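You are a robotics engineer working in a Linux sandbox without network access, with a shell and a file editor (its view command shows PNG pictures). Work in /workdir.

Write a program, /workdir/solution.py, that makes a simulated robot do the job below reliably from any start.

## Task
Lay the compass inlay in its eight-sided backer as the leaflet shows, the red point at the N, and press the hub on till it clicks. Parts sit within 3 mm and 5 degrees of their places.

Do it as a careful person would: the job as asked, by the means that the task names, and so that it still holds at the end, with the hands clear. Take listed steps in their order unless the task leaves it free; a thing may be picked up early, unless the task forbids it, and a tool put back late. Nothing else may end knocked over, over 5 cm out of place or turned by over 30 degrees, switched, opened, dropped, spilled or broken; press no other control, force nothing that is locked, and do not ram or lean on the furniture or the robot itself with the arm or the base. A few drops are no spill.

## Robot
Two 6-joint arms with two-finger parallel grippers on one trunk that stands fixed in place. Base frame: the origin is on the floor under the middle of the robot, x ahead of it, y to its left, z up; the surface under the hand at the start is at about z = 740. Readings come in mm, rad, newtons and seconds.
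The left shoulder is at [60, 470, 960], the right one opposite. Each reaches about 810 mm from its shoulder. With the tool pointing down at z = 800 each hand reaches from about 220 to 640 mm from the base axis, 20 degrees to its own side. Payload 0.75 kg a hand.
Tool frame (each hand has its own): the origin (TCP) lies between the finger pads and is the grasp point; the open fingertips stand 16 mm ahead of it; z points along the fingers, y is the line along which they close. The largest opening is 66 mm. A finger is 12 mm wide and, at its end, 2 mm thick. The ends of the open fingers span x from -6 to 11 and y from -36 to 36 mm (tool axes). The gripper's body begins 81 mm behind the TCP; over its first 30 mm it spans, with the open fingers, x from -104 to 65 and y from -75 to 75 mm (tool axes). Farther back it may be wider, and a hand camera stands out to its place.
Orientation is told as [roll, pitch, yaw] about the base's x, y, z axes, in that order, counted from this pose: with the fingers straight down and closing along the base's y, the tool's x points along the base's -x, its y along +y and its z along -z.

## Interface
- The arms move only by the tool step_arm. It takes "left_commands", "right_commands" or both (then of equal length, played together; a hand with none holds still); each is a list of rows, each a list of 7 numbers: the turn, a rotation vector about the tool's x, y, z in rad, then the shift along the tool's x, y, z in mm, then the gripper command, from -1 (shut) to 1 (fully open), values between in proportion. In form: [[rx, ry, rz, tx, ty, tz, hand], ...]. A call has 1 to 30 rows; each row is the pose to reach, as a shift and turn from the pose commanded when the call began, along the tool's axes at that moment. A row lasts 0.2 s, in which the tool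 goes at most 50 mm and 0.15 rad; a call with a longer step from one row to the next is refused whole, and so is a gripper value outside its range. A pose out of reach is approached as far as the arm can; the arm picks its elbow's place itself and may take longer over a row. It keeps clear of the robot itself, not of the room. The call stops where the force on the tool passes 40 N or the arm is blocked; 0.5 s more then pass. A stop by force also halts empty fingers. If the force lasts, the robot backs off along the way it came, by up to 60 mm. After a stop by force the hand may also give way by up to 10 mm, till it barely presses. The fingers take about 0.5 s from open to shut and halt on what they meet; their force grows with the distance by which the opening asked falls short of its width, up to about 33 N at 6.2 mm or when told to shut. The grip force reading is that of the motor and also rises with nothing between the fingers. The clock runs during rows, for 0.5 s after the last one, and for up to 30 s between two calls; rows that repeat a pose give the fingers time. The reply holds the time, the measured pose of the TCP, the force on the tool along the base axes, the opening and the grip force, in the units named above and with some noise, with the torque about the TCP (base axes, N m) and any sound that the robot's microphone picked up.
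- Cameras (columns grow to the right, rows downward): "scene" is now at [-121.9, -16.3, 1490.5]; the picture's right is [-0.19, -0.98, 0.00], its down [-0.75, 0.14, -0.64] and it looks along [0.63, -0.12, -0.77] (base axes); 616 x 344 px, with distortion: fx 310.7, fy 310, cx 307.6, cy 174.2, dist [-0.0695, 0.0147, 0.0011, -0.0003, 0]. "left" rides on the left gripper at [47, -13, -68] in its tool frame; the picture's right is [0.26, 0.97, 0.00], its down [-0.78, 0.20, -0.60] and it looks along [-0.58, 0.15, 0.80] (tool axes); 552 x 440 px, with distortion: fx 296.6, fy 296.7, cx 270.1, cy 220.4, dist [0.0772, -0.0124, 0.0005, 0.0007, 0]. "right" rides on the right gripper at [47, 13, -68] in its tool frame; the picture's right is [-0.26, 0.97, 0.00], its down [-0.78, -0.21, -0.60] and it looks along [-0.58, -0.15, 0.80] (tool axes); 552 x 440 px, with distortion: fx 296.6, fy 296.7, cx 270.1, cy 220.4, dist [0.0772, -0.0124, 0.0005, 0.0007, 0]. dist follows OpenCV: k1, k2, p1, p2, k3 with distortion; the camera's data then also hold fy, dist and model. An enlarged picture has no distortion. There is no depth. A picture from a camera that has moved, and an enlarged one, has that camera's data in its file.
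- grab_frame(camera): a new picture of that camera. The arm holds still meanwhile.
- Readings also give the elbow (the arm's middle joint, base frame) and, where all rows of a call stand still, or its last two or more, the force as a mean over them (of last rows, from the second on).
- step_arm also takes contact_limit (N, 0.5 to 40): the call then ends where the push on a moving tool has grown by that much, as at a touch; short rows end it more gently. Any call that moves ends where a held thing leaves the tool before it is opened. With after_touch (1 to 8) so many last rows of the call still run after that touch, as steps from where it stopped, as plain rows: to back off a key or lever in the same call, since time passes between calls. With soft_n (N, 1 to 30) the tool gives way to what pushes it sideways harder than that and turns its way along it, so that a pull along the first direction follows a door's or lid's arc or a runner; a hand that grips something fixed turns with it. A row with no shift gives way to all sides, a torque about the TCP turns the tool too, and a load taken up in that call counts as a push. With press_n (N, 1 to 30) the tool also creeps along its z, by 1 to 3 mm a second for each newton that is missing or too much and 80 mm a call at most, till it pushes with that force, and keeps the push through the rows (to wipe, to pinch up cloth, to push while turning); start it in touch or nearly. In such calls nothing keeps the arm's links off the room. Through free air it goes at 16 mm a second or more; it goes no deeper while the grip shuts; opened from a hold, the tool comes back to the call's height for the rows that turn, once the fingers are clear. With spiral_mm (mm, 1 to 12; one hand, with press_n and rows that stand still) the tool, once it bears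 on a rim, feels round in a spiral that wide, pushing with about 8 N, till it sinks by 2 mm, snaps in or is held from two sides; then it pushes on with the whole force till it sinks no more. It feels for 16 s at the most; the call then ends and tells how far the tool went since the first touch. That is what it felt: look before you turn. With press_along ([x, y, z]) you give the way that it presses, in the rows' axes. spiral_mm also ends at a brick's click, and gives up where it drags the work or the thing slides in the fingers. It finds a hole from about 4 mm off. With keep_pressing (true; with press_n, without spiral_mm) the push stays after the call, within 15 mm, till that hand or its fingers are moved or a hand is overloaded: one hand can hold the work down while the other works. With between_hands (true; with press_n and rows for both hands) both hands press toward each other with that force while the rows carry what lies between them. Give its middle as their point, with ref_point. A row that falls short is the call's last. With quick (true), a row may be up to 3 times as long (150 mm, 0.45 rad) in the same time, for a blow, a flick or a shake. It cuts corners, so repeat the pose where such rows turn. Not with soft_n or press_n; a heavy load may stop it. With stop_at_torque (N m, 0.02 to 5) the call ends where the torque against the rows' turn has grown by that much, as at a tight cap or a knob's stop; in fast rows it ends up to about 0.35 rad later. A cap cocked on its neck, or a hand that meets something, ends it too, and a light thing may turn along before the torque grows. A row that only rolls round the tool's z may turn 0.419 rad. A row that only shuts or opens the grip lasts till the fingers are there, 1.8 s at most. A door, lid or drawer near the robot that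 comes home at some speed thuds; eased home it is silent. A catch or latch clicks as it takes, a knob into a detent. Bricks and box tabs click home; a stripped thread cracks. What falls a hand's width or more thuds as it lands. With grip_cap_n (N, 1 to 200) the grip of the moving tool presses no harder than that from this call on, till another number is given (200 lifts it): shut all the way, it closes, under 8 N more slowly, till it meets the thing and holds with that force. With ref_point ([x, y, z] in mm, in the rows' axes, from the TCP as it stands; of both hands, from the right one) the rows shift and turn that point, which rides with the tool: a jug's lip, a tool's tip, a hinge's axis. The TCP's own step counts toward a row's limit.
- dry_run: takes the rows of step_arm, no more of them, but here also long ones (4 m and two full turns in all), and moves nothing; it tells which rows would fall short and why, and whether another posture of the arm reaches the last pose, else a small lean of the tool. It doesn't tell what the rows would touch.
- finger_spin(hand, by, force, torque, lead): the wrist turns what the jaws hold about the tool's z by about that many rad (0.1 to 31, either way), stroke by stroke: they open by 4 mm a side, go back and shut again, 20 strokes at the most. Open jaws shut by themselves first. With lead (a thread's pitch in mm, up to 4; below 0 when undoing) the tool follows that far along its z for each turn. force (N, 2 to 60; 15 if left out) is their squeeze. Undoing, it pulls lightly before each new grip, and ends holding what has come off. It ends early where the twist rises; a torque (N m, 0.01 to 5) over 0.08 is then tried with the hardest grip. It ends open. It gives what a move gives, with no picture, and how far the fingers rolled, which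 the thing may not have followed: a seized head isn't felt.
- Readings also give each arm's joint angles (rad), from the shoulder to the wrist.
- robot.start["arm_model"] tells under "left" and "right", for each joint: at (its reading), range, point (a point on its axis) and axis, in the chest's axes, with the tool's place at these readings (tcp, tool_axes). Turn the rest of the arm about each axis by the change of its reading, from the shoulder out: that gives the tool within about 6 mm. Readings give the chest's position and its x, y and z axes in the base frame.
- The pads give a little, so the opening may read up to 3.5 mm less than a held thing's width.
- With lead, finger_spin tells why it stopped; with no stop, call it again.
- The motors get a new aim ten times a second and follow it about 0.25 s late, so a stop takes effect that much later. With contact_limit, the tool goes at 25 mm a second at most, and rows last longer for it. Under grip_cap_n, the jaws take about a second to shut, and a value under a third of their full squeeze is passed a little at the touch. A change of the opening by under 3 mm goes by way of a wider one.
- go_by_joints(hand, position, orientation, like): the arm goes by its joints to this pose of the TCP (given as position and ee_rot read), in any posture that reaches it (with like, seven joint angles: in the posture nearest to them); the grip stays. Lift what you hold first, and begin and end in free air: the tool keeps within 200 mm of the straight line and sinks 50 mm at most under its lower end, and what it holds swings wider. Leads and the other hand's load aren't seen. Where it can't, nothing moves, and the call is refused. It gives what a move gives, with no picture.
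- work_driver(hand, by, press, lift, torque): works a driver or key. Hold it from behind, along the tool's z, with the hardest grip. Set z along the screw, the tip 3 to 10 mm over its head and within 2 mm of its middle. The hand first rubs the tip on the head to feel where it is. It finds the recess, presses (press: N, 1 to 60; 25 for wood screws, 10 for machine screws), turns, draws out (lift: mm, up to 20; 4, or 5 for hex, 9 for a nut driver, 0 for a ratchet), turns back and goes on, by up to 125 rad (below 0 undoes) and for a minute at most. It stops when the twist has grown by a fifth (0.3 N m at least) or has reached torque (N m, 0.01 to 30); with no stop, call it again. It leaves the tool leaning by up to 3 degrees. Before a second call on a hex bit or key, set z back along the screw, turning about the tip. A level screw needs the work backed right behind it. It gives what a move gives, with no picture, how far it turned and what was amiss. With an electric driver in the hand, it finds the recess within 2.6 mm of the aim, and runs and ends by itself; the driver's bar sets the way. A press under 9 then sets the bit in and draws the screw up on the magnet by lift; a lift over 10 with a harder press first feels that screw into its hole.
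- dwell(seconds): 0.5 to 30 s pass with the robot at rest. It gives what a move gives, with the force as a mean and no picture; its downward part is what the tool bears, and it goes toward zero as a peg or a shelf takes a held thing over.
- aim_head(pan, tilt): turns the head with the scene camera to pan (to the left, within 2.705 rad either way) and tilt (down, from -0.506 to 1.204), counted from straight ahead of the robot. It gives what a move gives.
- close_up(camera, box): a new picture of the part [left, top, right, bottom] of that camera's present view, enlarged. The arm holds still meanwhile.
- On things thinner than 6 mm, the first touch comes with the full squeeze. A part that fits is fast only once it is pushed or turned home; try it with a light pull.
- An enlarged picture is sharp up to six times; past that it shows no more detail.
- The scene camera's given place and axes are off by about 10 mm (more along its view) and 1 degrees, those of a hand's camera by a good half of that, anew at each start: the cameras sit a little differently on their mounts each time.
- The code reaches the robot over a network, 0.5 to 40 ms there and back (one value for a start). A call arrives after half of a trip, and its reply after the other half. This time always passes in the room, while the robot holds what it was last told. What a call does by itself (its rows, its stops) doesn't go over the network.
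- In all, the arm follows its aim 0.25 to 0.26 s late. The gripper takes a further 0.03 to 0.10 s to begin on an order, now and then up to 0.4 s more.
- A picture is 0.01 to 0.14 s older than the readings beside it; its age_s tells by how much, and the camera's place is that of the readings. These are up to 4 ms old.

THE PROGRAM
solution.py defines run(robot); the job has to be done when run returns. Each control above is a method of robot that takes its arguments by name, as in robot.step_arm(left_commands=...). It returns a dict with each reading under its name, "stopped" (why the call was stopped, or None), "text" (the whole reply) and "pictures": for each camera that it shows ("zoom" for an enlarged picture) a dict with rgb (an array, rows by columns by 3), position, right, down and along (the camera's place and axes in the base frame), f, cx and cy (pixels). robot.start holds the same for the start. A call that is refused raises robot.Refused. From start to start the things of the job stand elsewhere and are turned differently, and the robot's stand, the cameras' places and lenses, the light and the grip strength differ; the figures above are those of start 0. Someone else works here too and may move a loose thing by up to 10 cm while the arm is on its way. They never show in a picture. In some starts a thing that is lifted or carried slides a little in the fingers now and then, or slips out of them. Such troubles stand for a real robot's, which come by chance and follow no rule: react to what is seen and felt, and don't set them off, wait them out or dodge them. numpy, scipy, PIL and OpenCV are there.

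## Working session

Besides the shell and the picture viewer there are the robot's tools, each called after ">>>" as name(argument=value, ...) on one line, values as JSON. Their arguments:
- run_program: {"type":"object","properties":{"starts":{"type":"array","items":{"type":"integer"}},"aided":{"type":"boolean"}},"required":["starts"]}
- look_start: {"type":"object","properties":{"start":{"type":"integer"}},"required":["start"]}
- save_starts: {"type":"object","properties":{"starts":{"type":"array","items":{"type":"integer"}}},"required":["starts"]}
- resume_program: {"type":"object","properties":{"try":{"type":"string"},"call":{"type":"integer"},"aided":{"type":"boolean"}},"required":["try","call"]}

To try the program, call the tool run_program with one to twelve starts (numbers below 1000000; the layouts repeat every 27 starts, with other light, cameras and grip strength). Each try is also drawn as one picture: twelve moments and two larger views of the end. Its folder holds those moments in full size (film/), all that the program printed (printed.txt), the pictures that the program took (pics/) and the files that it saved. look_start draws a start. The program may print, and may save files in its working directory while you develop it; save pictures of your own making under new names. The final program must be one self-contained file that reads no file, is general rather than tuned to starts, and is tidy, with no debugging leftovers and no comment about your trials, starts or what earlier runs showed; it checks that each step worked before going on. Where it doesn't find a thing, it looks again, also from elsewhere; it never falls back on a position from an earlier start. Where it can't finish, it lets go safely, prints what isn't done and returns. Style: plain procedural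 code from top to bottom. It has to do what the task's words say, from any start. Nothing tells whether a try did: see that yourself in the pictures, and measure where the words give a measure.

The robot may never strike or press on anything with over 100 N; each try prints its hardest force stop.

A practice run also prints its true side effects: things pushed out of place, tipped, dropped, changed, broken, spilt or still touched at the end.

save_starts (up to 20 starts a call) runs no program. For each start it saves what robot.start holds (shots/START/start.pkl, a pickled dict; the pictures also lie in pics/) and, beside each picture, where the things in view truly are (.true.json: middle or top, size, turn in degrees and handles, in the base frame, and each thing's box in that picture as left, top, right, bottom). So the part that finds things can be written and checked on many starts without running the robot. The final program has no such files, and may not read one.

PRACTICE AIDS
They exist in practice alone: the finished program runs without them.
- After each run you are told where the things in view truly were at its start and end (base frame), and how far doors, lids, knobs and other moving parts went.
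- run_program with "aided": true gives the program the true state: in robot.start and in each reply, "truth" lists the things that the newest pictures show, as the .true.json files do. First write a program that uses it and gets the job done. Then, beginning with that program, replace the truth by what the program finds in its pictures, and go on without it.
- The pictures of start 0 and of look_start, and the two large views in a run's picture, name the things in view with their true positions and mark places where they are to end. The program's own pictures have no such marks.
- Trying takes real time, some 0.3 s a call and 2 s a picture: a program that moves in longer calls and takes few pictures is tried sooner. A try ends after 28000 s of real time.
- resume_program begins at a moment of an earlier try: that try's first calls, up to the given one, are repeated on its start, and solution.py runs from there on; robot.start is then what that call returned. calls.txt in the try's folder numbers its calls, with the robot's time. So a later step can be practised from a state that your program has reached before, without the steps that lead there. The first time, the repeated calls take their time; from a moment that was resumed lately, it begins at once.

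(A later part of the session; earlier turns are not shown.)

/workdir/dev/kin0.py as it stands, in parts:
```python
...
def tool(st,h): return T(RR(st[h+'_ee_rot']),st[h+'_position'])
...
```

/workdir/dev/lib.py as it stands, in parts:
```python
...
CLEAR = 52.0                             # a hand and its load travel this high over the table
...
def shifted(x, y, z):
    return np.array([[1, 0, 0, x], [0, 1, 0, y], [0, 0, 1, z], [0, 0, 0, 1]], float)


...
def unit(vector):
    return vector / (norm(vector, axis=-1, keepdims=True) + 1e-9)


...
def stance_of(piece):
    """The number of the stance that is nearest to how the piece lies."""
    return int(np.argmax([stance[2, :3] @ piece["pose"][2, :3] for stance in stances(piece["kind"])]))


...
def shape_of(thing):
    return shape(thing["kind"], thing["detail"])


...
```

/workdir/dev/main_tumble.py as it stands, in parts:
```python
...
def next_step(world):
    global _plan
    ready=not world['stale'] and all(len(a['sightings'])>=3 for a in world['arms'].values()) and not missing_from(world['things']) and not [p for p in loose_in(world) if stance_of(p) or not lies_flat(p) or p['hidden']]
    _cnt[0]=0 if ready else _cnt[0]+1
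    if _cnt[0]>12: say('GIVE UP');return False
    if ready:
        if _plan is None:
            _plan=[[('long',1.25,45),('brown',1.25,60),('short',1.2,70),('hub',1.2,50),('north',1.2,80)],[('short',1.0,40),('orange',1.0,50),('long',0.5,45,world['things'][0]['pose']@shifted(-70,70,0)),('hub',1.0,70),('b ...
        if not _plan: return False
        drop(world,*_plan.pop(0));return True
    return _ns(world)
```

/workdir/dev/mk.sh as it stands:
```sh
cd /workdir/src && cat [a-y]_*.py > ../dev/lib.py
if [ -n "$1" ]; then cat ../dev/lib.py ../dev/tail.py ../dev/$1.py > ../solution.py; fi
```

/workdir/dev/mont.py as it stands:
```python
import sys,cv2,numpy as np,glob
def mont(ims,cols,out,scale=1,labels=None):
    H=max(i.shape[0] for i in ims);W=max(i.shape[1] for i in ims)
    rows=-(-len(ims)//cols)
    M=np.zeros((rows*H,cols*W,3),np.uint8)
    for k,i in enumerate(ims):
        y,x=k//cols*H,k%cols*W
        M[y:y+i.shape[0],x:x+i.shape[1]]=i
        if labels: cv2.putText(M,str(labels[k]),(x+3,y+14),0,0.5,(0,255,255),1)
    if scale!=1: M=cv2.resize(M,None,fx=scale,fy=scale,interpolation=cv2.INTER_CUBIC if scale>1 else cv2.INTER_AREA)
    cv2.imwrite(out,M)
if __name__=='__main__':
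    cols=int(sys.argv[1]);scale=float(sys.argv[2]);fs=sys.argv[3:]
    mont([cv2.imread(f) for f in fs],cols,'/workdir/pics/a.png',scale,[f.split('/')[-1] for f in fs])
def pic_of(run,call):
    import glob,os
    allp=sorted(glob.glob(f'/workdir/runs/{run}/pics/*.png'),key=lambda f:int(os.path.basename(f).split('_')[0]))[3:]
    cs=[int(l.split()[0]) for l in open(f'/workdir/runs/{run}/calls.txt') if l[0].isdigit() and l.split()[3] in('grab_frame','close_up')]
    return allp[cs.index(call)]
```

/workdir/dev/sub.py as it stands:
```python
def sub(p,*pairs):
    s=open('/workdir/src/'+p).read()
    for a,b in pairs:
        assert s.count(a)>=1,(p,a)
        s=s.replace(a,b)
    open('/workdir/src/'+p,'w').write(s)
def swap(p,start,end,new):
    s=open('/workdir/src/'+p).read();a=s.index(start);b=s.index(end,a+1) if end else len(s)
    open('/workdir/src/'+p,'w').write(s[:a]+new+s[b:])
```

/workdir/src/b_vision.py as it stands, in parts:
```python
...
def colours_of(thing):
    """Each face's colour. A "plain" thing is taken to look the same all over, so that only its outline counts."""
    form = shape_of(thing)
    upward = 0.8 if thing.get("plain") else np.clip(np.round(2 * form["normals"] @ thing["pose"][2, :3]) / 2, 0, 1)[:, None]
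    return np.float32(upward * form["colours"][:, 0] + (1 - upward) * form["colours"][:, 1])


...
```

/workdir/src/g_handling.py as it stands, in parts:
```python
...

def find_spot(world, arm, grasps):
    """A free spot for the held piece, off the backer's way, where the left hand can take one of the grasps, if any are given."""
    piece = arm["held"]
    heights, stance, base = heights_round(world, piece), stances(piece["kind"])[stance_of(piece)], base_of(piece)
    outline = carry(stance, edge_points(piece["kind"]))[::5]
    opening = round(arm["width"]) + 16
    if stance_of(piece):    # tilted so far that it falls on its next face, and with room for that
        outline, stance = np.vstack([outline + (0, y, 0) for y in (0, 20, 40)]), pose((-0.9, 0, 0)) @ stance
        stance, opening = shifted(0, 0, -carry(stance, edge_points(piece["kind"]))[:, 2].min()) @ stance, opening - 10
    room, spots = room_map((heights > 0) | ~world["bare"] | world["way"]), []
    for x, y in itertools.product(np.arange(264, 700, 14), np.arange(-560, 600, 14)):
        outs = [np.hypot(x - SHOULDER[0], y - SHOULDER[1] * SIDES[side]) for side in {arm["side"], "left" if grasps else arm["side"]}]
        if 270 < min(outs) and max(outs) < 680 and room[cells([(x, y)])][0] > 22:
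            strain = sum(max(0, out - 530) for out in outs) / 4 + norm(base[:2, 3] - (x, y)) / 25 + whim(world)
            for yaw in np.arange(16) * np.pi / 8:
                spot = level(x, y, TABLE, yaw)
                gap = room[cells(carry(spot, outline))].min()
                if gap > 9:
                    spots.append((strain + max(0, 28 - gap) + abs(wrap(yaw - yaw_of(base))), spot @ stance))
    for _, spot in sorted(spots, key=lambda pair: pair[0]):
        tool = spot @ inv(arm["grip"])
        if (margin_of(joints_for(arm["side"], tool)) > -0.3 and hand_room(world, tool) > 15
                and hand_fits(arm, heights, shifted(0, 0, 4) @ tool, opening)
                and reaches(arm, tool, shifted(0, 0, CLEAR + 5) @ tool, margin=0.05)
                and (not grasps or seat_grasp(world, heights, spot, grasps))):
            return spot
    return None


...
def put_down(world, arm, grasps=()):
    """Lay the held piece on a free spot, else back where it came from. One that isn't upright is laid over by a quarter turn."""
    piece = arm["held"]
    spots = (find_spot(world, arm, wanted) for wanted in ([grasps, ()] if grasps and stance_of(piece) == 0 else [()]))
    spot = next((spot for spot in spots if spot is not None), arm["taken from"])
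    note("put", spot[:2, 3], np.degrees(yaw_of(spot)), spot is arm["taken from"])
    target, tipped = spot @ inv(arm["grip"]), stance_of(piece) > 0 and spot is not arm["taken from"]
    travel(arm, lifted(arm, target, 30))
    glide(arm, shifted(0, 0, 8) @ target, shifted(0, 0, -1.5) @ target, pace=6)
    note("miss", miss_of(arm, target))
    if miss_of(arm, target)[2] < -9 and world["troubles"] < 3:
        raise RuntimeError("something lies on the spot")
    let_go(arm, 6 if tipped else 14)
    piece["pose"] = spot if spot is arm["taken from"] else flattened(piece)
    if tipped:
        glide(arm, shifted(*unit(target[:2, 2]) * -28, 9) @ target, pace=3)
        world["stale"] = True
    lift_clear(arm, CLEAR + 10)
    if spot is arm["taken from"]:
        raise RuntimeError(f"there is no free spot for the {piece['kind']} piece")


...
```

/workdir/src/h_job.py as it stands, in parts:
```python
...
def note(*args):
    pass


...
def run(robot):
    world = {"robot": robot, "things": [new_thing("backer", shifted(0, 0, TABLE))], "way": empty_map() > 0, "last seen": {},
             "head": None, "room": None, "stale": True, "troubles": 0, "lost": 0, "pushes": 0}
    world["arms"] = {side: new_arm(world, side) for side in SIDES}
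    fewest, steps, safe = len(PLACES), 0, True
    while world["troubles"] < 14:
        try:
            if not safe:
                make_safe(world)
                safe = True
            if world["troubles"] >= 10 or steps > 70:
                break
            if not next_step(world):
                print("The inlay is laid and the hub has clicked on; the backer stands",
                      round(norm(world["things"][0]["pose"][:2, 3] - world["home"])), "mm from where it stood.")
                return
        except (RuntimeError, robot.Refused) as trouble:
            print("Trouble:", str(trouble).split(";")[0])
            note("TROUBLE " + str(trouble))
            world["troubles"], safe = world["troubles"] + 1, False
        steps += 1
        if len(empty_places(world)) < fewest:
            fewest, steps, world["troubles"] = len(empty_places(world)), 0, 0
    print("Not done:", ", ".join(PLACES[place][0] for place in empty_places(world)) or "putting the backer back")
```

>>> run_program(starts=[0,1,8])

```text
start 0: the program ran to its end; ended at 294 s after 148 calls; force stops 0; side effects: none; picture: runs/035_start0/film.png
truly, at the start (base frame, mm): north point middle [675.0, 211.0, 751.0], turned -83.0 degrees; long point middle [564.0, 268.0, 751.0], turned -93.0 degrees; long point middle [745.0, 279.0, 751.0], turned -95.0 degrees; long point middle [560.0, 447.0, 751.0], turned -107.0 degrees; short point middle [456.0, 222.0, 751.0], turned -113.0 degrees; short point middle [507.0, 319.0, 751.0], turned 92.0 degrees; short point middle [350.0, 299.0, 751.0], turned -4.0 degrees; short point middle [456.0, 415.0, 751.0], turned -94.0 degrees; brown border piece middle [455.0, -208.0, 751.0], turned 167.0 degrees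; orange border piece middle [715.0, -280.0, 751.0], turned -2.0 degrees; brown border piece middle [492.0, -368.0, 751.0], turned -1.0 degrees; orange border piece middle [639.0, -431.0, 751.0], turned 31.0 degrees; brown border piece middle [405.0, -283.0, 751.0], turned 11.0 degrees; orange border piece middle [654.0, -202.0, 751.0], turned -8.0 degrees; brown border piece middle [657.0, -342.0, 751.0], turned 3.0 degrees; orange border piece middle [336.0, -387.0, 751.0], turned -161.0 degrees
truly, at the end (base frame, mm): north point middle [675.0, 211.0, 751.0], turned -83.0 degrees; long point middle [404.0, 148.0, 751.0], turned -68.0 degrees; long point middle [745.0, 279.0, 751.0], turned -95.0 degrees; long point middle [560.0, 447.0, 751.0], turned -107.0 degrees; short point middle [456.0, 222.0, 751.0], turned -113.0 degrees; short point middle [507.0, 319.0, 751.0], turned 92.0 degrees; short point middle [253.0, 292.0, 751.0], turned -17.0 degrees; short point middle [456.0, 415.0, 751.0], turned -94.0 degrees; brown border piece middle [455.0, -208.0, 751.0], turned 167.0 degrees; orange border piece middle [715.0, -280.0, 751.0], turned -2.0 degrees; brown border piece middle [492.0, -368.0, 751.0], turned -1.0 degrees; orange border piece middle [639.0, -431.0, 751.0], turned 31.0 degrees; brown border piece middle [410.0, -266.0, 751.0], turned 20.0 degrees; orange border piece middle [654.0, -202.0, 751.0], turned -8.0 degrees; brown border piece middle [657.0, -342.0, 751.0], turned 3.0 degrees; orange border piece middle [339.0, -385.0, 751.0], turned -160.0 degrees
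Trouble: the short piece isn't where it was
The inlay is laid and the hub has clicked on; the backer stands 0 mm from where it stood.

start 1: the program ran to its end; ended at 777 s after 328 calls; force stops 0; side effects: none; picture: runs/035_start1/film.png
truly, at the start (base frame, mm): north point middle [568.0, 206.0, 751.0], turned -93.0 degrees; long point middle [644.0, 281.0, 751.0], turned -95.0 degrees; long point middle [624.0, 346.0, 751.0], turned -87.0 degrees; long point middle [653.0, 457.0, 751.0], turned -161.0 degrees; short point middle [428.0, 230.0, 751.0], turned -94.0 degrees; short point middle [505.0, 346.0, 751.0], turned -121.0 degrees; short point middle [329.0, 240.0, 751.0], turned 163.0 degrees; short point middle [519.0, 438.0, 751.0], turned -112.0 degrees; brown border piece middle [470.0, -223.0, 751.0], turned 7.0 degrees; orange border piece middle [621.0, -240.0, 751.0], turned -2.0 degrees; brown border piece middle [320.0, -125.0, 751.0], turned -52.0 degrees; orange border piece middle [375.0, -411.0, 751.0], turned 174.0 degrees; brown border piece middle [472.0, -279.0, 751.0], turned 1.0 degrees; orange border piece middle [319.0, -262.0, 751.0], turned 176.0 degrees; brown border piece middle [659.0, -374.0, 751.0], turned -71.0 degrees; orange border piece middle [569.0, -445.0, 751.0], turned 77.0 degrees
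truly, at the end (base frame, mm): north point middle [588.0, 251.0, 751.0], turned -161.0 degrees; long point middle [649.0, 269.0, 751.0], turned -74.0 degrees; long point middle [417.0, 391.0, 751.0], turned -49.0 degrees; long point middle [653.0, 457.0, 751.0], turned -161.0 degrees; short point middle [428.0, 230.0, 751.0], turned -94.0 degrees; short point middle [470.0, 321.0, 751.0], turned -55.0 degrees; short point middle [371.0, 137.0, 751.0], turned 125.0 degrees; short point middle [519.0, 438.0, 751.0], turned -112.0 degrees; brown border piece middle [470.0, -220.0, 751.0], turned 4.0 degrees; orange border piece middle [621.0, -240.0, 751.0], turned -2.0 degrees; brown border piece middle [320.0, -125.0, 751.0], turned -52.0 degrees; orange border piece middle [375.0, -411.0, 751.0], turned 174.0 degrees; brown border piece middle [463.0, -275.0, 751.0], turned 10.0 degrees; orange border piece middle [319.0, -262.0, 751.0], turned 176.0 degrees; brown border piece middle [659.0, -374.0, 751.0], turned -71.0 degrees; orange border piece middle [569.0, -445.0, 751.0], turned 77.0 degrees
Trouble: a move is out of the left arm's reach
Trouble: a move is out of the left arm's reach
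Trouble: the hub piece isn't where it was
Trouble: the hub piece isn't where it was
The inlay is laid and the hub has clicked on; the backer stands 0 mm from where it stood.

start 8: the program ran to its end; ended at 492 s after 239 calls; force stops 0; side effects: none; picture: runs/035_start8/film.png
truly, at the start (base frame, mm): north point middle [592.0, 273.0, 751.0], turned -90.0 degrees; long point middle [637.0, 330.0, 751.0], turned -100.0 degrees; long point middle [668.0, 432.0, 751.0], turned -80.0 degrees; long point middle [592.0, 542.0, 751.0], turned -97.0 degrees; short point middle [442.0, 263.0, 751.0], turned -85.0 degrees; short point middle [346.0, 280.0, 751.0], turned 114.0 degrees; short point middle [493.0, 377.0, 751.0], turned -175.0 degrees; short point middle [338.0, 476.0, 751.0], turned 176.0 degrees; brown border piece middle [322.0, -187.0, 751.0], turned -83.0 degrees; orange border piece middle [657.0, -220.0, 751.0], turned 4.0 degrees; brown border piece middle [473.0, -304.0, 751.0], turned 2.0 degrees; orange border piece middle [725.0, -375.0, 751.0], turned 21.0 degrees; brown border piece middle [426.0, -204.0, 751.0], turned 125.0 degrees; orange border piece middle [654.0, -157.0, 751.0], turned 2.0 degrees; brown border piece middle [642.0, -299.0, 751.0], turned 6.0 degrees; orange border piece middle [526.0, -405.0, 751.0], turned 44.0 degrees
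truly, at the end (base frame, mm): north point middle [592.0, 273.0, 751.0], turned -90.0 degrees; long point middle [405.0, 197.0, 751.0], turned -67.0 degrees; long point middle [668.0, 432.0, 751.0], turned -80.0 degrees; long point middle [592.0, 542.0, 751.0], turned -97.0 degrees; short point middle [442.0, 263.0, 751.0], turned -85.0 degrees; short point middle [328.0, 299.0, 751.0], turned 109.0 degrees; short point middle [493.0, 377.0, 751.0], turned -175.0 degrees; short point middle [338.0, 476.0, 751.0], turned 176.0 degrees; brown border piece middle [322.0, -187.0, 751.0], turned -83.0 degrees; orange border piece middle [657.0, -220.0, 751.0], turned 4.0 degrees; brown border piece middle [473.0, -304.0, 751.0], turned 2.0 degrees; orange border piece middle [725.0, -375.0, 751.0], turned 21.0 degrees; brown border piece middle [426.0, -204.0, 751.0], turned 125.0 degrees; orange border piece middle [654.0, -157.0, 751.0], turned 2.0 degrees; brown border piece middle [642.0, -299.0, 751.0], turned 6.0 degrees; orange border piece middle [530.0, -418.0, 751.0], turned 31.0 degrees
Trouble: the hub piece isn't where it was
Trouble: the hub piece isn't where it was
Trouble: the hub piece isn't where it was
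Trouble: the hub piece isn't where it was
Trouble: the hub piece isn't where it was
The inlay is laid and the hub has clicked on; the backer stands 0 mm from where it stood.
```

```bash
cd /workdir; for s in 0 1 8; do echo == $s; grep -vE "look|held|route" runs/035_start$s/log.txt | cut -c1-170 | sed 's/missing \[\] //; s/survey 18 backer \[[^]]*\]/sv/' | grep -v "  w " | head -48; done
```

```text
== 0
[12] sv strays [] 31s
[38] pick l short [354 307   0  87] lean [0. 0.] at [-3.   0.   9.6] open 45.0
[40] !! TROUBLE the short piece isn't where it was
[53] sv strays [] 122s
[53] pick r orange [ 351 -379    0  -70] lean [-0. -0.] at [0.  0.  9.6] open 54.0
[57]   miss [ 1.6 -0.   1.1]
[60] DROP orange [ 349 -365   77 -161]
[74] sv strays [] 160s
[74] pick l long [568 280   0  -2] lean [0. 0.] at [-8.   0.   9.6] open 51.0
[78]   miss [-0.6  0.5 -1.1]
[81] DROP long [ 498   88   76 -179]
[95] sv strays [('long', 0, array([497,  73,  16,  -2]), 0)] 204s
[95] pick l long [505  73  16  -2] lean [-0. -0.] at [-8.   0.   9.6] open 51.0
[100]   miss [ 1.  -0.1  0.1]
[103]   put [411.4 157.1] 22.5 0.0
[105]   miss [ 0.8 -1.1  0.9]
[107] pick l hub [343 200   0  -2] lean [-0.  0.] at [ 0.  0. 16.] open 59.0
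[110]   miss [ 0.9 -0.6  1. ]
[113] DROP hub [347 213 103 177]
[127] sv strays [] 266s
[127] pick r brown [ 418 -273    0  102] lean [ 0. -0.] at [0.  0.  9.6] open 54.0
[131]   miss [0.5 0.2 0.3]
[134] DROP brown [ 419 -258   83 -168]
[148] sv strays [] 302s
[148] END 302s
== 1
[12] sv strays [] 26s
[38] pick l long [623 332   0   2] lean [-0. -0.] at [-8.   0.   9.6] open 51.0
[42]   miss [-0.1  0.2 -0.3]
[45] DROP long [ 609  340   92 -133]
[61] sv strays [('long', 1, array([623, 314,   0,  24]), 0)] 154s
[61] pick l long [625 327  12  11] lean [0. 0.] at [-8.5  2.1 10.8] open 44.0
[65]   miss [ 1.8 -0.9  1.7]
[68]   put [420.1 377.4] 54.16 0.0
[71]   miss [-2.9  0.1 -1. ]
[72] !! TROUBLE a move is out of the left arm's reach
[86] sv strays [('long', 1, array([435, 360,   0,  68]), 0)] 227s
[86] pick l long [428 371  12  55] lean [-0. -0.] at [-8.5  2.1 10.8] open 44.0
[90]   miss [ 0.7 -0.7  0.7]
[93]   put [420.1 377.4] 54.16 0.0
[96]   miss [-1.3  0.8 -0.5]
[97] !! TROUBLE a move is out of the left arm's reach
[111] sv strays [('long', 1, array([438, 360,   0,  72]), 0)] 286s
[111] pick l long [431 371  12  59] lean [-7. -0.] at [-8.4  1.5 10.8] open 44.0
[115]   miss [ 0.6 -0.2  0.5]
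[118]   put [412.1 380.9] 31.66 0.0
[122]   miss [-0.   1.4 -0.2]
[137] sv strays [] 343s
[137] pick r brown [ 465 -290    0   90] lean [-0. -0.] at [0.  0.  9.6] open 54.0
[141]   miss [0.5 0.3 0.4]
[144] DROP brown [ 470 -306  107 -180]
[158] sv strays [] 382s
[158] pick l short [504 334   0 -31] lean [ 7. -0.] at [-3.  0.  9.] open 45.0
[163]   miss [ 0.6 -0.4  1.2]
[166] DROP short [488 325 124 -42]
[183] sv strays [('short', 2, array([ 460,  330,    0, -130]), 0)] 437s
[183] pick l short [470 325   9  63] lean [ 0. -0.] at [-3.4 -1.8 10.8] open 44.0
[187]   miss [ 0.2 -1.   0.9]
[190]   put [468.1 310.1] 35.84 0.0
[192]   miss [-0.2  0.8 -2.9]
[207] sv strays [] 481s
[207] pick l hub [347 130   0   0] lean [-0. -0.] at [ 0.  0. 16.] open 59.0
[211]   miss [ 0.6 -0.3  0.5]
[214] DROP hub [351 145  92 180]
[229] survey 17 backer [558 -12   0  -1] missing ['hub'] strays [] 527s
[235] seek []
[235] pick l hub [322 190  10  -2] lean [24.   2.4] at [ 0.   0.  15.4] open 59.0
[238] !! TROUBLE the hub piece isn't where it was
[250] survey 17 backer [558 -12   0  -1] missing ['hub'] strays [] 600s
[253] seek []
[253] pick l hub [322 192   9  -2] lean [26.9  4.2] at [ 0.  0. 16.] open 59.0
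[255] !! TROUBLE the hub piece isn't where it was
[267] survey 17 backer [558 -12   0  -1] missing ['hub'] strays [] 655s
[270] seek []
== 8
[12] sv strays [] 27s
[38] pick l short [ 352  255    0 -156] lean [-0.  0.] at [-3.   0.   9.6] open 45.0
[42]   miss [ 2.  -1.8  2.1]
[45] DROP short [355 242  63  23]
[60] sv strays [('short', 2, array([350, 246,   0,  27]), 0)] 146s
[60] pick l short [ 342  255    9 -140] lean [ 0. -0.] at [-3.4 -1.8 10.8] open 44.0
[64]   miss [ 1.4 -0.6  1.5]
[67]   put [339.9 263.9] -144.16 0.0
[70]   miss [ 1.1  0.5 -2.2]
[85] sv strays [] 214s
[85] pick r orange [ 524 -431    0  133] lean [ 7. -0.] at [0. 0. 9.] open 54.0
[89]   miss [1.1 0.6 0.4]
[92] DROP orange [ 518 -418   84 -150]
[106] sv strays [] 246s
[106] pick l long [644 302   0 -10] lean [-7. -0.] at [-8.  0.  9.] open 51.0
[110]   miss [-0.2  0.3 -1.7]
[113] DROP long [ 491  102   76 -154]
[127] sv strays [('long', 0, array([492,  89,  16, -13]), 0)] 290s
[127] pick l long [500  87  16 -13] lean [-0. -0.] at [-8.   0.   9.6] open 51.0
[131]   miss [ 0.3 -0.2  1.4]
[134]   put [411.4 171.1] 22.5 0.0
[136]   miss [ 1.1 -1.6  0.7]
[138] pick l hub [311 137   0   1] lean [-0.  0.] at [ 0.  0. 16.] open 59.0
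[141]   miss [ 0.1 -0.8  0.3]
[144] DROP hub [ 315  151  103 -179]
[159] sv strays [('hub', 2, array([ 330,  238,    2, -163]), 6)] 352s
[159] pick l hub [332 229  22  16] lean [  3.4 -18.8] at [ 0.   4.2 16.5] open 60.0
[162] !! TROUBLE the hub piece isn't where it was
[175] sv strays [('hub', 2, array([ 330,  238,    2, -163]), 6)] 385s
[175] pick l hub [332 229  21  16] lean [  2.7 -19. ] at [ 0.   4.2 16.5] open 60.0
[178] !! TROUBLE the hub piece isn't where it was
[191] sv strays [('hub', 2, array([ 330,  238,    2, -162]), 6)] 412s
[191] pick l hub [332 229  22  16] lean [  3.2 -18.8] at [ 0.   4.2 16.5] open 60.0
[194] !! TROUBLE the hub piece isn't where it was
[207] survey 17 backer [566  23   0  -1] missing ['hub'] strays [] 445s
[210] seek []
[210] pick l hub [324 259  19  23] lean [ 0. 24.] at [ 0.  -4.2 16.5] open 55.0
[212] !! TROUBLE the hub piece isn't where it was
[224] sv strays [('hub', 2, array([ 329,  237,    2, -161]), 7)] 478s
[224] pick l hub [332 229  22  19] lean [-2.6 17.2] at [ 0.   4.2 16.5] open 60.0
[227] !! TROUBLE the hub piece isn't where it was
[239] sv strays [('hub', 2, array([ 330,  238,    2, -163]), 6)] 507s
[239] GIVE UP
[239] END 507s
```

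```bash
cd /workdir; python3 - <<'EOF'
import sys;sys.path.insert(0,'dev')
from mont import *
ims=[cv2.imread(f) for f in['runs/035_start8/dbg/0162.jpg',pic_of('035_start8',210),'runs/035_start1/dbg/0238.jpg',pic_of('035_start1',235)]]
mont(ims,2,'pics/a.png',1.2)
EOF
grep -vE "look|held|route" runs/035_start1/log.txt | cut -c1-170 | sed 's/missing \[\] //; s/survey 18 backer \[[^]]*\]/sv/' | grep -v "  w " | tail -n +48
```

```text
[270] seek []
[270] pick l hub [320 192   8   2] lean [25.2 -3.4] at [ 0.  0. 16.] open 59.0
[273]   miss [ 1.5 -0.9  1.2]
[276]   put [320. 126.] 0.0 0.0
[278]   miss [ 0.1 -0.4  2.2]
[280] pick l north [575 181   0   5] lean [ 0. -0.] at [-8.   0.   9.6] open 51.0
[285]   miss [-0.3 -0.2 -1.6]
[288] DROP north [561 195 122   5]
[303] sv strays [('short', 2, array([371, 146,   0,  38]), 0)] 758s
[303] pick l short [ 362  153    9 -128] lean [ 0. -0.] at [-3.4 -1.8 10.8] open 44.0
[307]   miss [-0.1 -0.9  0.9]
[310]   put [367.9 123.9] -144.16 0.0
[313]   miss [ 0.1  0.1 -0. ]
[328] sv strays [] 800s
[328] END 800s
```

View /workdir/pics/a.png

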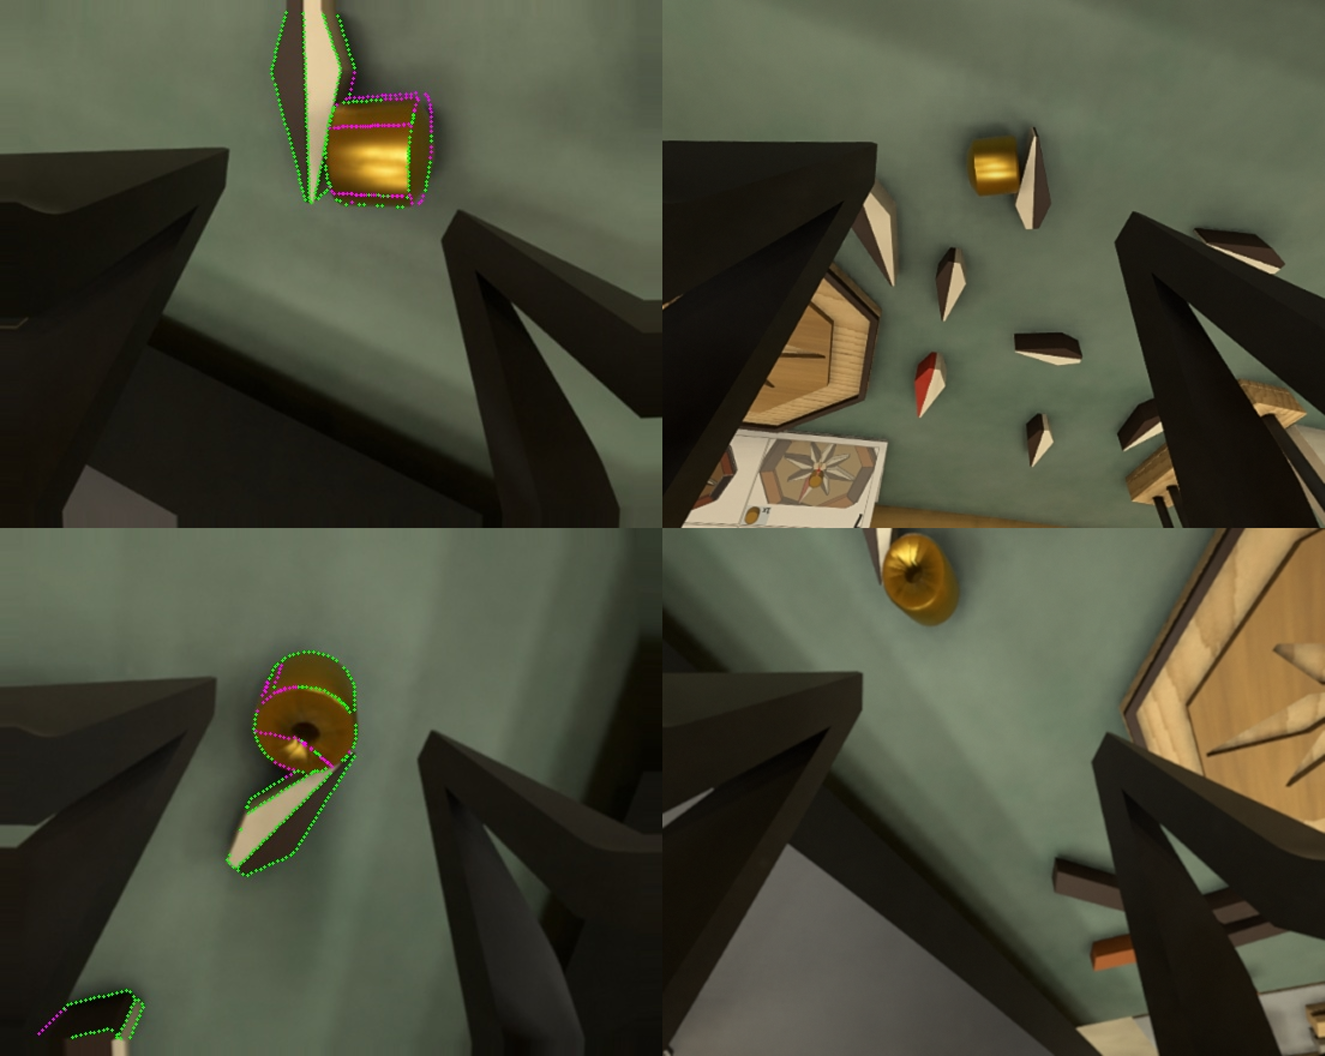

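```bash
cd /workdir; python3 - <<'EOF'
import sys;sys.path.insert(0,'dev')
from sub import *
sub('b_vision.py',('''    """Each face's colour. A "plain" thing is taken to look the same all over, so that only its outline counts."""
    form = shape_of(thing)
    upward = 0.8 if thing.get("plain") else''','''    """Each face's colour. A "plain" thing, or the shiny hub when tilted, is taken to look the same all over: only its outline counts."""
    form, plain = shape_of(thing), thing.get("plain") or (thing["kind"] == "hub" and thing["pose"][2, 2] < 0.97)
    upward = 0.8 if plain else'''))
sub('g_handling.py',('''def find_spot(''','''def drawn_back(tool):
    """The pose that takes a leaning hand's fingers sideways off a piece."""
    return shifted(*-28 * unit(tool[:2, 2]), 9) @ tool


def find_spot('''),('''shifted(0, 0, CLEAR + 5) @ tool, margin=0.05)''','''shifted(0, 0, CLEAR + 5) @ tool, drawn_back(tool) if stance_of(piece) else tool, margin=0.05)'''),
('shifted(*unit(target[:2, 2]) * -28, 9) @ target','drawn_back(target)'))
t=open('dev/main_tumble.py').read()
t=t.replace("[[('long',1.25,45),('brown',1.25,60),('short',1.2,70),('hub',1.2,50),('north',1.2,80)],[('short',1.0,40),('orange',1.0,50),('long',0.5,45,world['things'][0]['pose']@shifted(-70,70,0)),('hub',1.0,70),('brown',1.1,50)]]",
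"[[('hub',1.2,70),('orange',1.3,30),('long',1.3,60),('hub',1.1,80)],[('hub',1.0,70),('brown',1.35,35),('orange',1.0,50),('hub',1.2,60)]]")
open('dev/main_tumble.py','w').write(t)
EOF
sh dev/mk.sh main_tumble
```

```text
(no output)
```

>>> run_program(starts=[8,3])

```text
start 8: the program ran to its end; ended at 312 s after 154 calls; force stops 0; side effects: none; picture: runs/036_start8/film.png
truly, at the start (base frame, mm): north point middle [592.0, 273.0, 751.0], turned -90.0 degrees; long point middle [637.0, 330.0, 751.0], turned -100.0 degrees; long point middle [668.0, 432.0, 751.0], turned -80.0 degrees; long point middle [592.0, 542.0, 751.0], turned -97.0 degrees; short point middle [442.0, 263.0, 751.0], turned -85.0 degrees; short point middle [346.0, 280.0, 751.0], turned 114.0 degrees; short point middle [493.0, 377.0, 751.0], turned -175.0 degrees; short point middle [338.0, 476.0, 751.0], turned 176.0 degrees; brown border piece middle [322.0, -187.0, 751.0], turned -83.0 degrees; orange border piece middle [657.0, -220.0, 751.0], turned 4.0 degrees; brown border piece middle [473.0, -304.0, 751.0], turned 2.0 degrees; orange border piece middle [725.0, -375.0, 751.0], turned 21.0 degrees; brown border piece middle [426.0, -204.0, 751.0], turned 125.0 degrees; orange border piece middle [654.0, -157.0, 751.0], turned 2.0 degrees; brown border piece middle [642.0, -299.0, 751.0], turned 6.0 degrees; orange border piece middle [526.0, -405.0, 751.0], turned 44.0 degrees
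truly, at the end (base frame, mm): north point middle [592.0, 273.0, 751.0], turned -90.0 degrees; long point middle [637.0, 330.0, 751.0], turned -100.0 degrees; long point middle [668.0, 432.0, 751.0], turned -80.0 degrees; long point middle [592.0, 542.0, 751.0], turned -97.0 degrees; short point middle [444.0, 264.0, 751.0], turned -86.0 degrees; short point middle [346.0, 283.0, 751.0], turned 105.0 degrees; short point middle [493.0, 377.0, 751.0], turned -175.0 degrees; short point middle [338.0, 476.0, 751.0], turned 176.0 degrees; brown border piece middle [322.0, -187.0, 751.0], turned -83.0 degrees; orange border piece middle [657.0, -220.0, 751.0], turned 4.0 degrees; brown border piece middle [473.0, -304.0, 751.0], turned 2.0 degrees; orange border piece middle [725.0, -375.0, 751.0], turned 21.0 degrees; brown border piece middle [426.0, -204.0, 751.0], turned 125.0 degrees; orange border piece middle [654.0, -157.0, 751.0], turned 2.0 degrees; brown border piece middle [642.0, -299.0, 751.0], turned 6.0 degrees; orange border piece middle [526.0, -405.0, 751.0], turned 44.0 degrees
Trouble: the hub piece isn't where it was
Trouble: the hub piece isn't where it was
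Trouble: the hub piece isn't where it was
Trouble: the hub piece isn't where it was
Trouble: the hub piece isn't where it was
The inlay is laid and the hub has clicked on; the backer stands 1 mm from where it stood.

start 3: the program ran to its end; ended at 333 s after 156 calls; force stops 0; side effects: none; picture: runs/036_start3/film.png
truly, at the start (base frame, mm): north point middle [624.0, 158.0, 751.0], turned -84.0 degrees; long point middle [654.0, 224.0, 751.0], turned -95.0 degrees; long point middle [561.0, 291.0, 751.0], turned 87.0 degrees; long point middle [551.0, 428.0, 751.0], turned 121.0 degrees; short point middle [503.0, 171.0, 751.0], turned -90.0 degrees; short point middle [399.0, 142.0, 751.0], turned -88.0 degrees; short point middle [387.0, 278.0, 751.0], turned 119.0 degrees; short point middle [460.0, 332.0, 751.0], turned 14.0 degrees; brown border piece middle [560.0, -249.0, 751.0], turned 179.0 degrees; orange border piece middle [743.0, -300.0, 751.0], turned -4.0 degrees; brown border piece middle [322.0, -268.0, 751.0], turned 141.0 degrees; orange border piece middle [649.0, -457.0, 751.0], turned 6.0 degrees; brown border piece middle [677.0, -533.0, 751.0], turned -158.0 degrees; orange border piece middle [550.0, -315.0, 751.0], turned 179.0 degrees; brown border piece middle [720.0, -361.0, 751.0], turned 5.0 degrees; orange border piece middle [429.0, -437.0, 751.0], turned 5.0 degrees
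truly, at the end (base frame, mm): north point middle [624.0, 158.0, 751.0], turned -84.0 degrees; long point middle [654.0, 224.0, 751.0], turned -95.0 degrees; long point middle [646.0, 279.0, 751.0], turned 87.0 degrees; long point middle [542.0, 376.0, 751.0], turned -6.0 degrees; short point middle [503.0, 171.0, 751.0], turned -90.0 degrees; short point middle [399.0, 142.0, 751.0], turned -88.0 degrees; short point middle [387.0, 278.0, 751.0], turned 119.0 degrees; short point middle [460.0, 332.0, 751.0], turned 14.0 degrees; brown border piece middle [560.0, -249.0, 751.0], turned 179.0 degrees; orange border piece middle [743.0, -300.0, 751.0], turned -4.0 degrees; brown border piece middle [322.0, -268.0, 751.0], turned 141.0 degrees; orange border piece middle [649.0, -457.0, 751.0], turned 6.0 degrees; brown border piece middle [677.0, -533.0, 751.0], turned -158.0 degrees; orange border piece middle [550.0, -315.0, 751.0], turned 179.0 degrees; brown border piece middle [720.0, -361.0, 751.0], turned 5.0 degrees; orange border piece middle [428.0, -449.0, 751.0], turned 0.0 degrees
Trouble: the hub piece isn't where it was
The inlay is laid and the hub has clicked on; the backer stands 0 mm from where it stood.
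```

```bash
cd /workdir; for s in 8 3; do echo == $s; grep -vE "look|held|route|miss " runs/036_start$s/log.txt | cut -c1-170 | sed 's/missing \[\] //; s/survey 18 backer \[[^]]*\]/sv/' | grep -v "  w " | head -60; done
```

```text
== 8
[12] sv strays [] 21s
[38] pick l hub [312 137   0   0] lean [-0.  0.] at [ 0.  0. 16.] open 59.0
[44] DROP hub [316 151 103 180]
[59] sv strays [('hub', 1, array([304, 216,   0,  58]), 0)] 124s
[59] pick l hub [294 221  19  58] lean [ 0. -0.] at [ 0.  -2.7 16.5] open 55.0
[62] !! TROUBLE the hub piece isn't where it was
[75] sv strays [('hub', 1, array([304, 215,   0,  59]), 0)] 165s
[75] pick l hub [294 220  19  59] lean [0. 0.] at [ 0.  -2.7 16.5] open 55.0
[78] !! TROUBLE the hub piece isn't where it was
[91] sv strays [('hub', 1, array([304, 215,   0,  59]), 0)] 198s
[91] pick l hub [294 220  19  59] lean [-0. -0.] at [ 0.  -2.7 16.5] open 55.0
[94] !! TROUBLE the hub piece isn't where it was
[107] sv strays [('hub', 3, array([310, 212,   0,  31]), 13)] 234s
[107] pick l hub [303 215  32 116] lean [-22.7  -9.7] at [ 0.   0.  18.2] open 59.0
[114]   put [315.9 177.9] -67.5 0.0
[130] sv strays [('hub', 1, array([289, 168,   0, -71]), 0)] 289s
[130] pick l hub [299 172  19 -71] lean [0. 0.] at [ 0.  -2.7 16.5] open 55.0
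[133] !! TROUBLE the hub piece isn't where it was
[147] sv strays [('hub', 1, array([288, 168,   0, -71]), 0)] 314s
[147] pick l hub [299 172  19 -71] lean [-7. -0.] at [ 0.  -3.3 16.5] open 55.0
[150] !! TROUBLE the hub piece isn't where it was
[154] GIVE UP
[154] END 329s
== 3
[12] sv strays [] 27s
[48] sv strays [] 109s
[48] pick l hub [292  16   0  -1] lean [-0.  0.] at [ 0.  0. 16.] open 59.0
[55] DROP hub [296  31 112 179]
[71] sv strays [] 153s
[71] pick r orange [ 438 -444    0   95] lean [ 0. -0.] at [0.  0.  9.6] open 54.0
[78] DROP orange [ 440 -428   82 -176]
[92] sv strays [] 189s
[92] pick l long [ 560  421    0 -149] lean [21.  -5.6] at [14.   0.   7.1] open 42.0
[99] DROP long [535 411 154 -39]
[114] sv strays [('long', 1, array([686, 398,   0, -18]), 0)] 246s
[114] pick l long [697 406  12 -32] lean [-7.  6.] at [-8.1  0.2 10.8] open 44.0
[121]   put [555.9 371.8] 76.66 0.0
[140] sv strays [] 306s
[140] pick r hub [299 -94   0   0] lean [0. 0.] at [ 0.  0. 16.] open 59.0
[143] !! TROUBLE the hub piece isn't where it was
[156] sv strays [] 328s
[156] END 328s
```

```bash
cd /workdir; python3 - <<'EOF'
import sys;sys.path.insert(0,'dev')
from mont import *
fs=['runs/036_start8/dbg/%04d.jpg'%k for k in(62,94,110,133)]+['runs/036_start3/dbg/0143.jpg']
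import os
print([os.path.exists(f) for f in fs])
ims=[cv2.imread(f) for f in fs if os.path.exists(f)]
mont(ims,3,'pics/a.png',0.9)
EOF
sed -n '/\[140\] pick/,$p' runs/036_start3/log.txt | cut -c1-200
```

```text
[True, True, True, True, True]
[140] pick r hub [299 -94   0   0] lean [0. 0.] at [ 0.  0. 16.] open 59.0
[143]   look r found 2 stale off [0.1 0.  0.2] [ 0.1 -0.4 -0.3]
[143] !! TROUBLE the hub piece isn't where it was
[156] survey 18 backer [572 -57   0   0] missing [] strays [] 328s
[156] END 328s
```

View /workdir/pics/a.png

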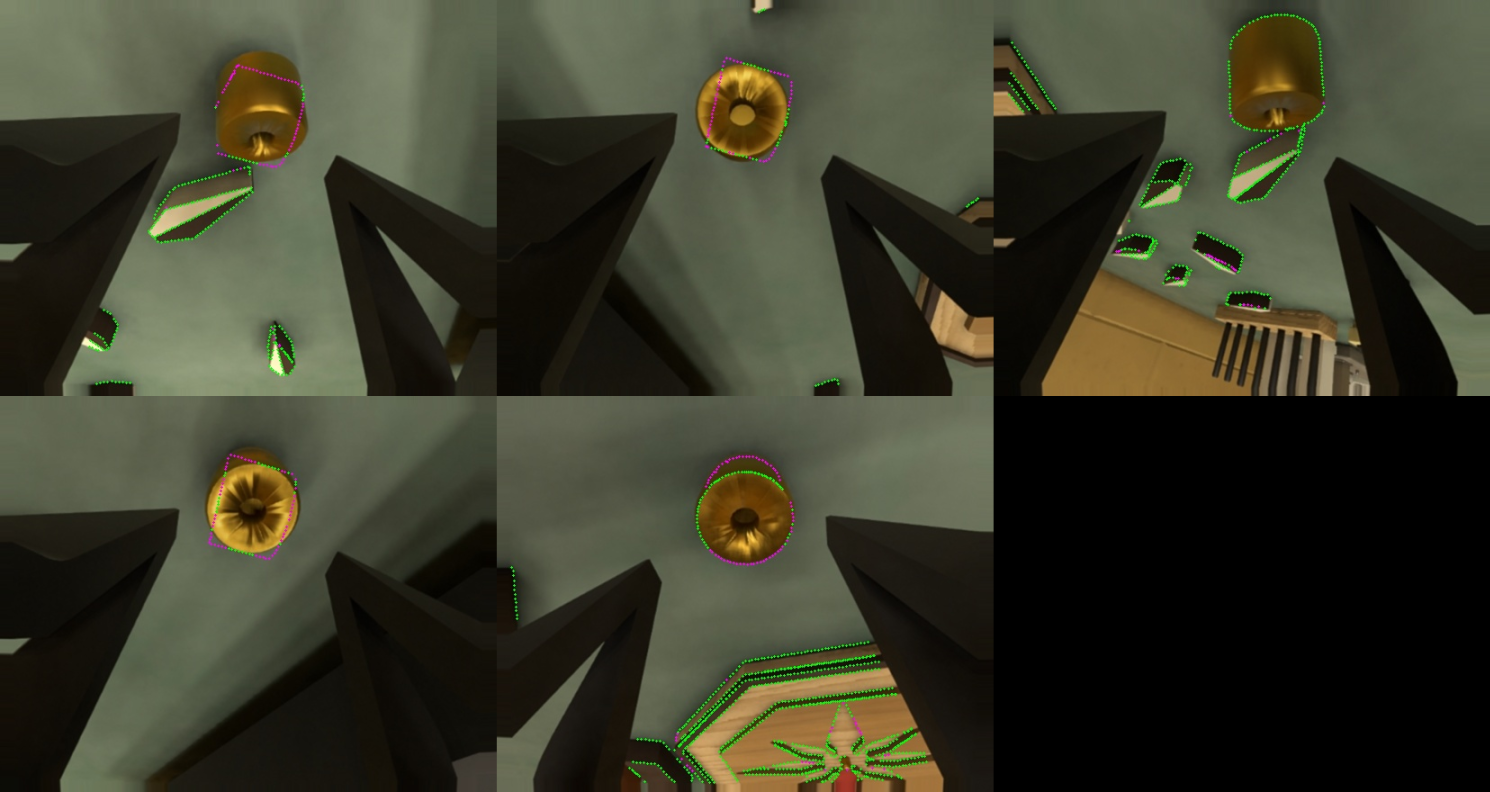

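```bash
cd /workdir; python3 - <<'EOF'
import sys;sys.path.insert(0,'dev')
from sub import *
sub('h_job.py',('except (RuntimeError, robot.Refused) as trouble','except (RuntimeError, ValueError, cv2.error, robot.Refused) as trouble'),
('note("TROUBLE " + str(trouble))','note("TROUBLE " + repr(trouble))'))
EOF
sh dev/mk.sh main0; cat dev/stat.py dev/sum.sh
```

```text
import sys,re,glob,numpy as np
np.set_printoptions(suppress=True,precision=1,linewidth=200)
O=[];I=[];C=[];M=[];H=[];R=[]
for f in sorted(glob.glob(f'/workdir/runs/{sys.argv[1]}_start*/log.txt')):
    kind=None;n=0
    for l in open(f):
        num=lambda t:np.array([float(x) for x in re.findall(r'-?\d+\.?\d*(?:e-?\d+)?',t)])
        b=l.split(']',1)[1] if l.startswith('[') else ''
        if b.startswith(' pick'): kind=b.split()[2];n=0
        if b.startswith('   over'): O.append(num(b)[:6]);n+=1;last=num(b)[:6]
        if b.startswith('   over') and n>1: R.append((f.split('/')[-2],l.split(']')[0][1:],kind))
        if b.startswith('   in'): I.append(num(b)[:9])
        if b.startswith('   check'): C.append(np.r_[num(b)[:6]])
        if b.startswith('   miss'): M.append(num(b))
        if b.startswith('   held'): H.append((num(b).max(),len(num(b)),kind,f.split('/')[-2],l.split(']')[0][1:]))
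for n,A in (('over',O),('in',I),('check',C),('miss',M)):
    A=np.array(A);print(n,len(A),'\n  mean',A.mean(0),'sd',A.std(0),'\n  min',A.min(0),'max',A.max(0))
print('retries',R);print('held',len(H),sorted(h for h in H if h[2]!='hub')[:6])
# brief log: sh dev/sum.sh RUN [from] [to]
grep -v "look.*[0-9.] *\]$" runs/$1/log.txt | grep -v "  held \[" | awk -F'[][]' -v a=${2:-0} -v b=${3:-99999} '$2>=a && $2<=b' | sed -e 's/look \(.\) found \([0-9]*\).*held/L\2 held/' -e 's/  */ /g' | cut -c1-150
```

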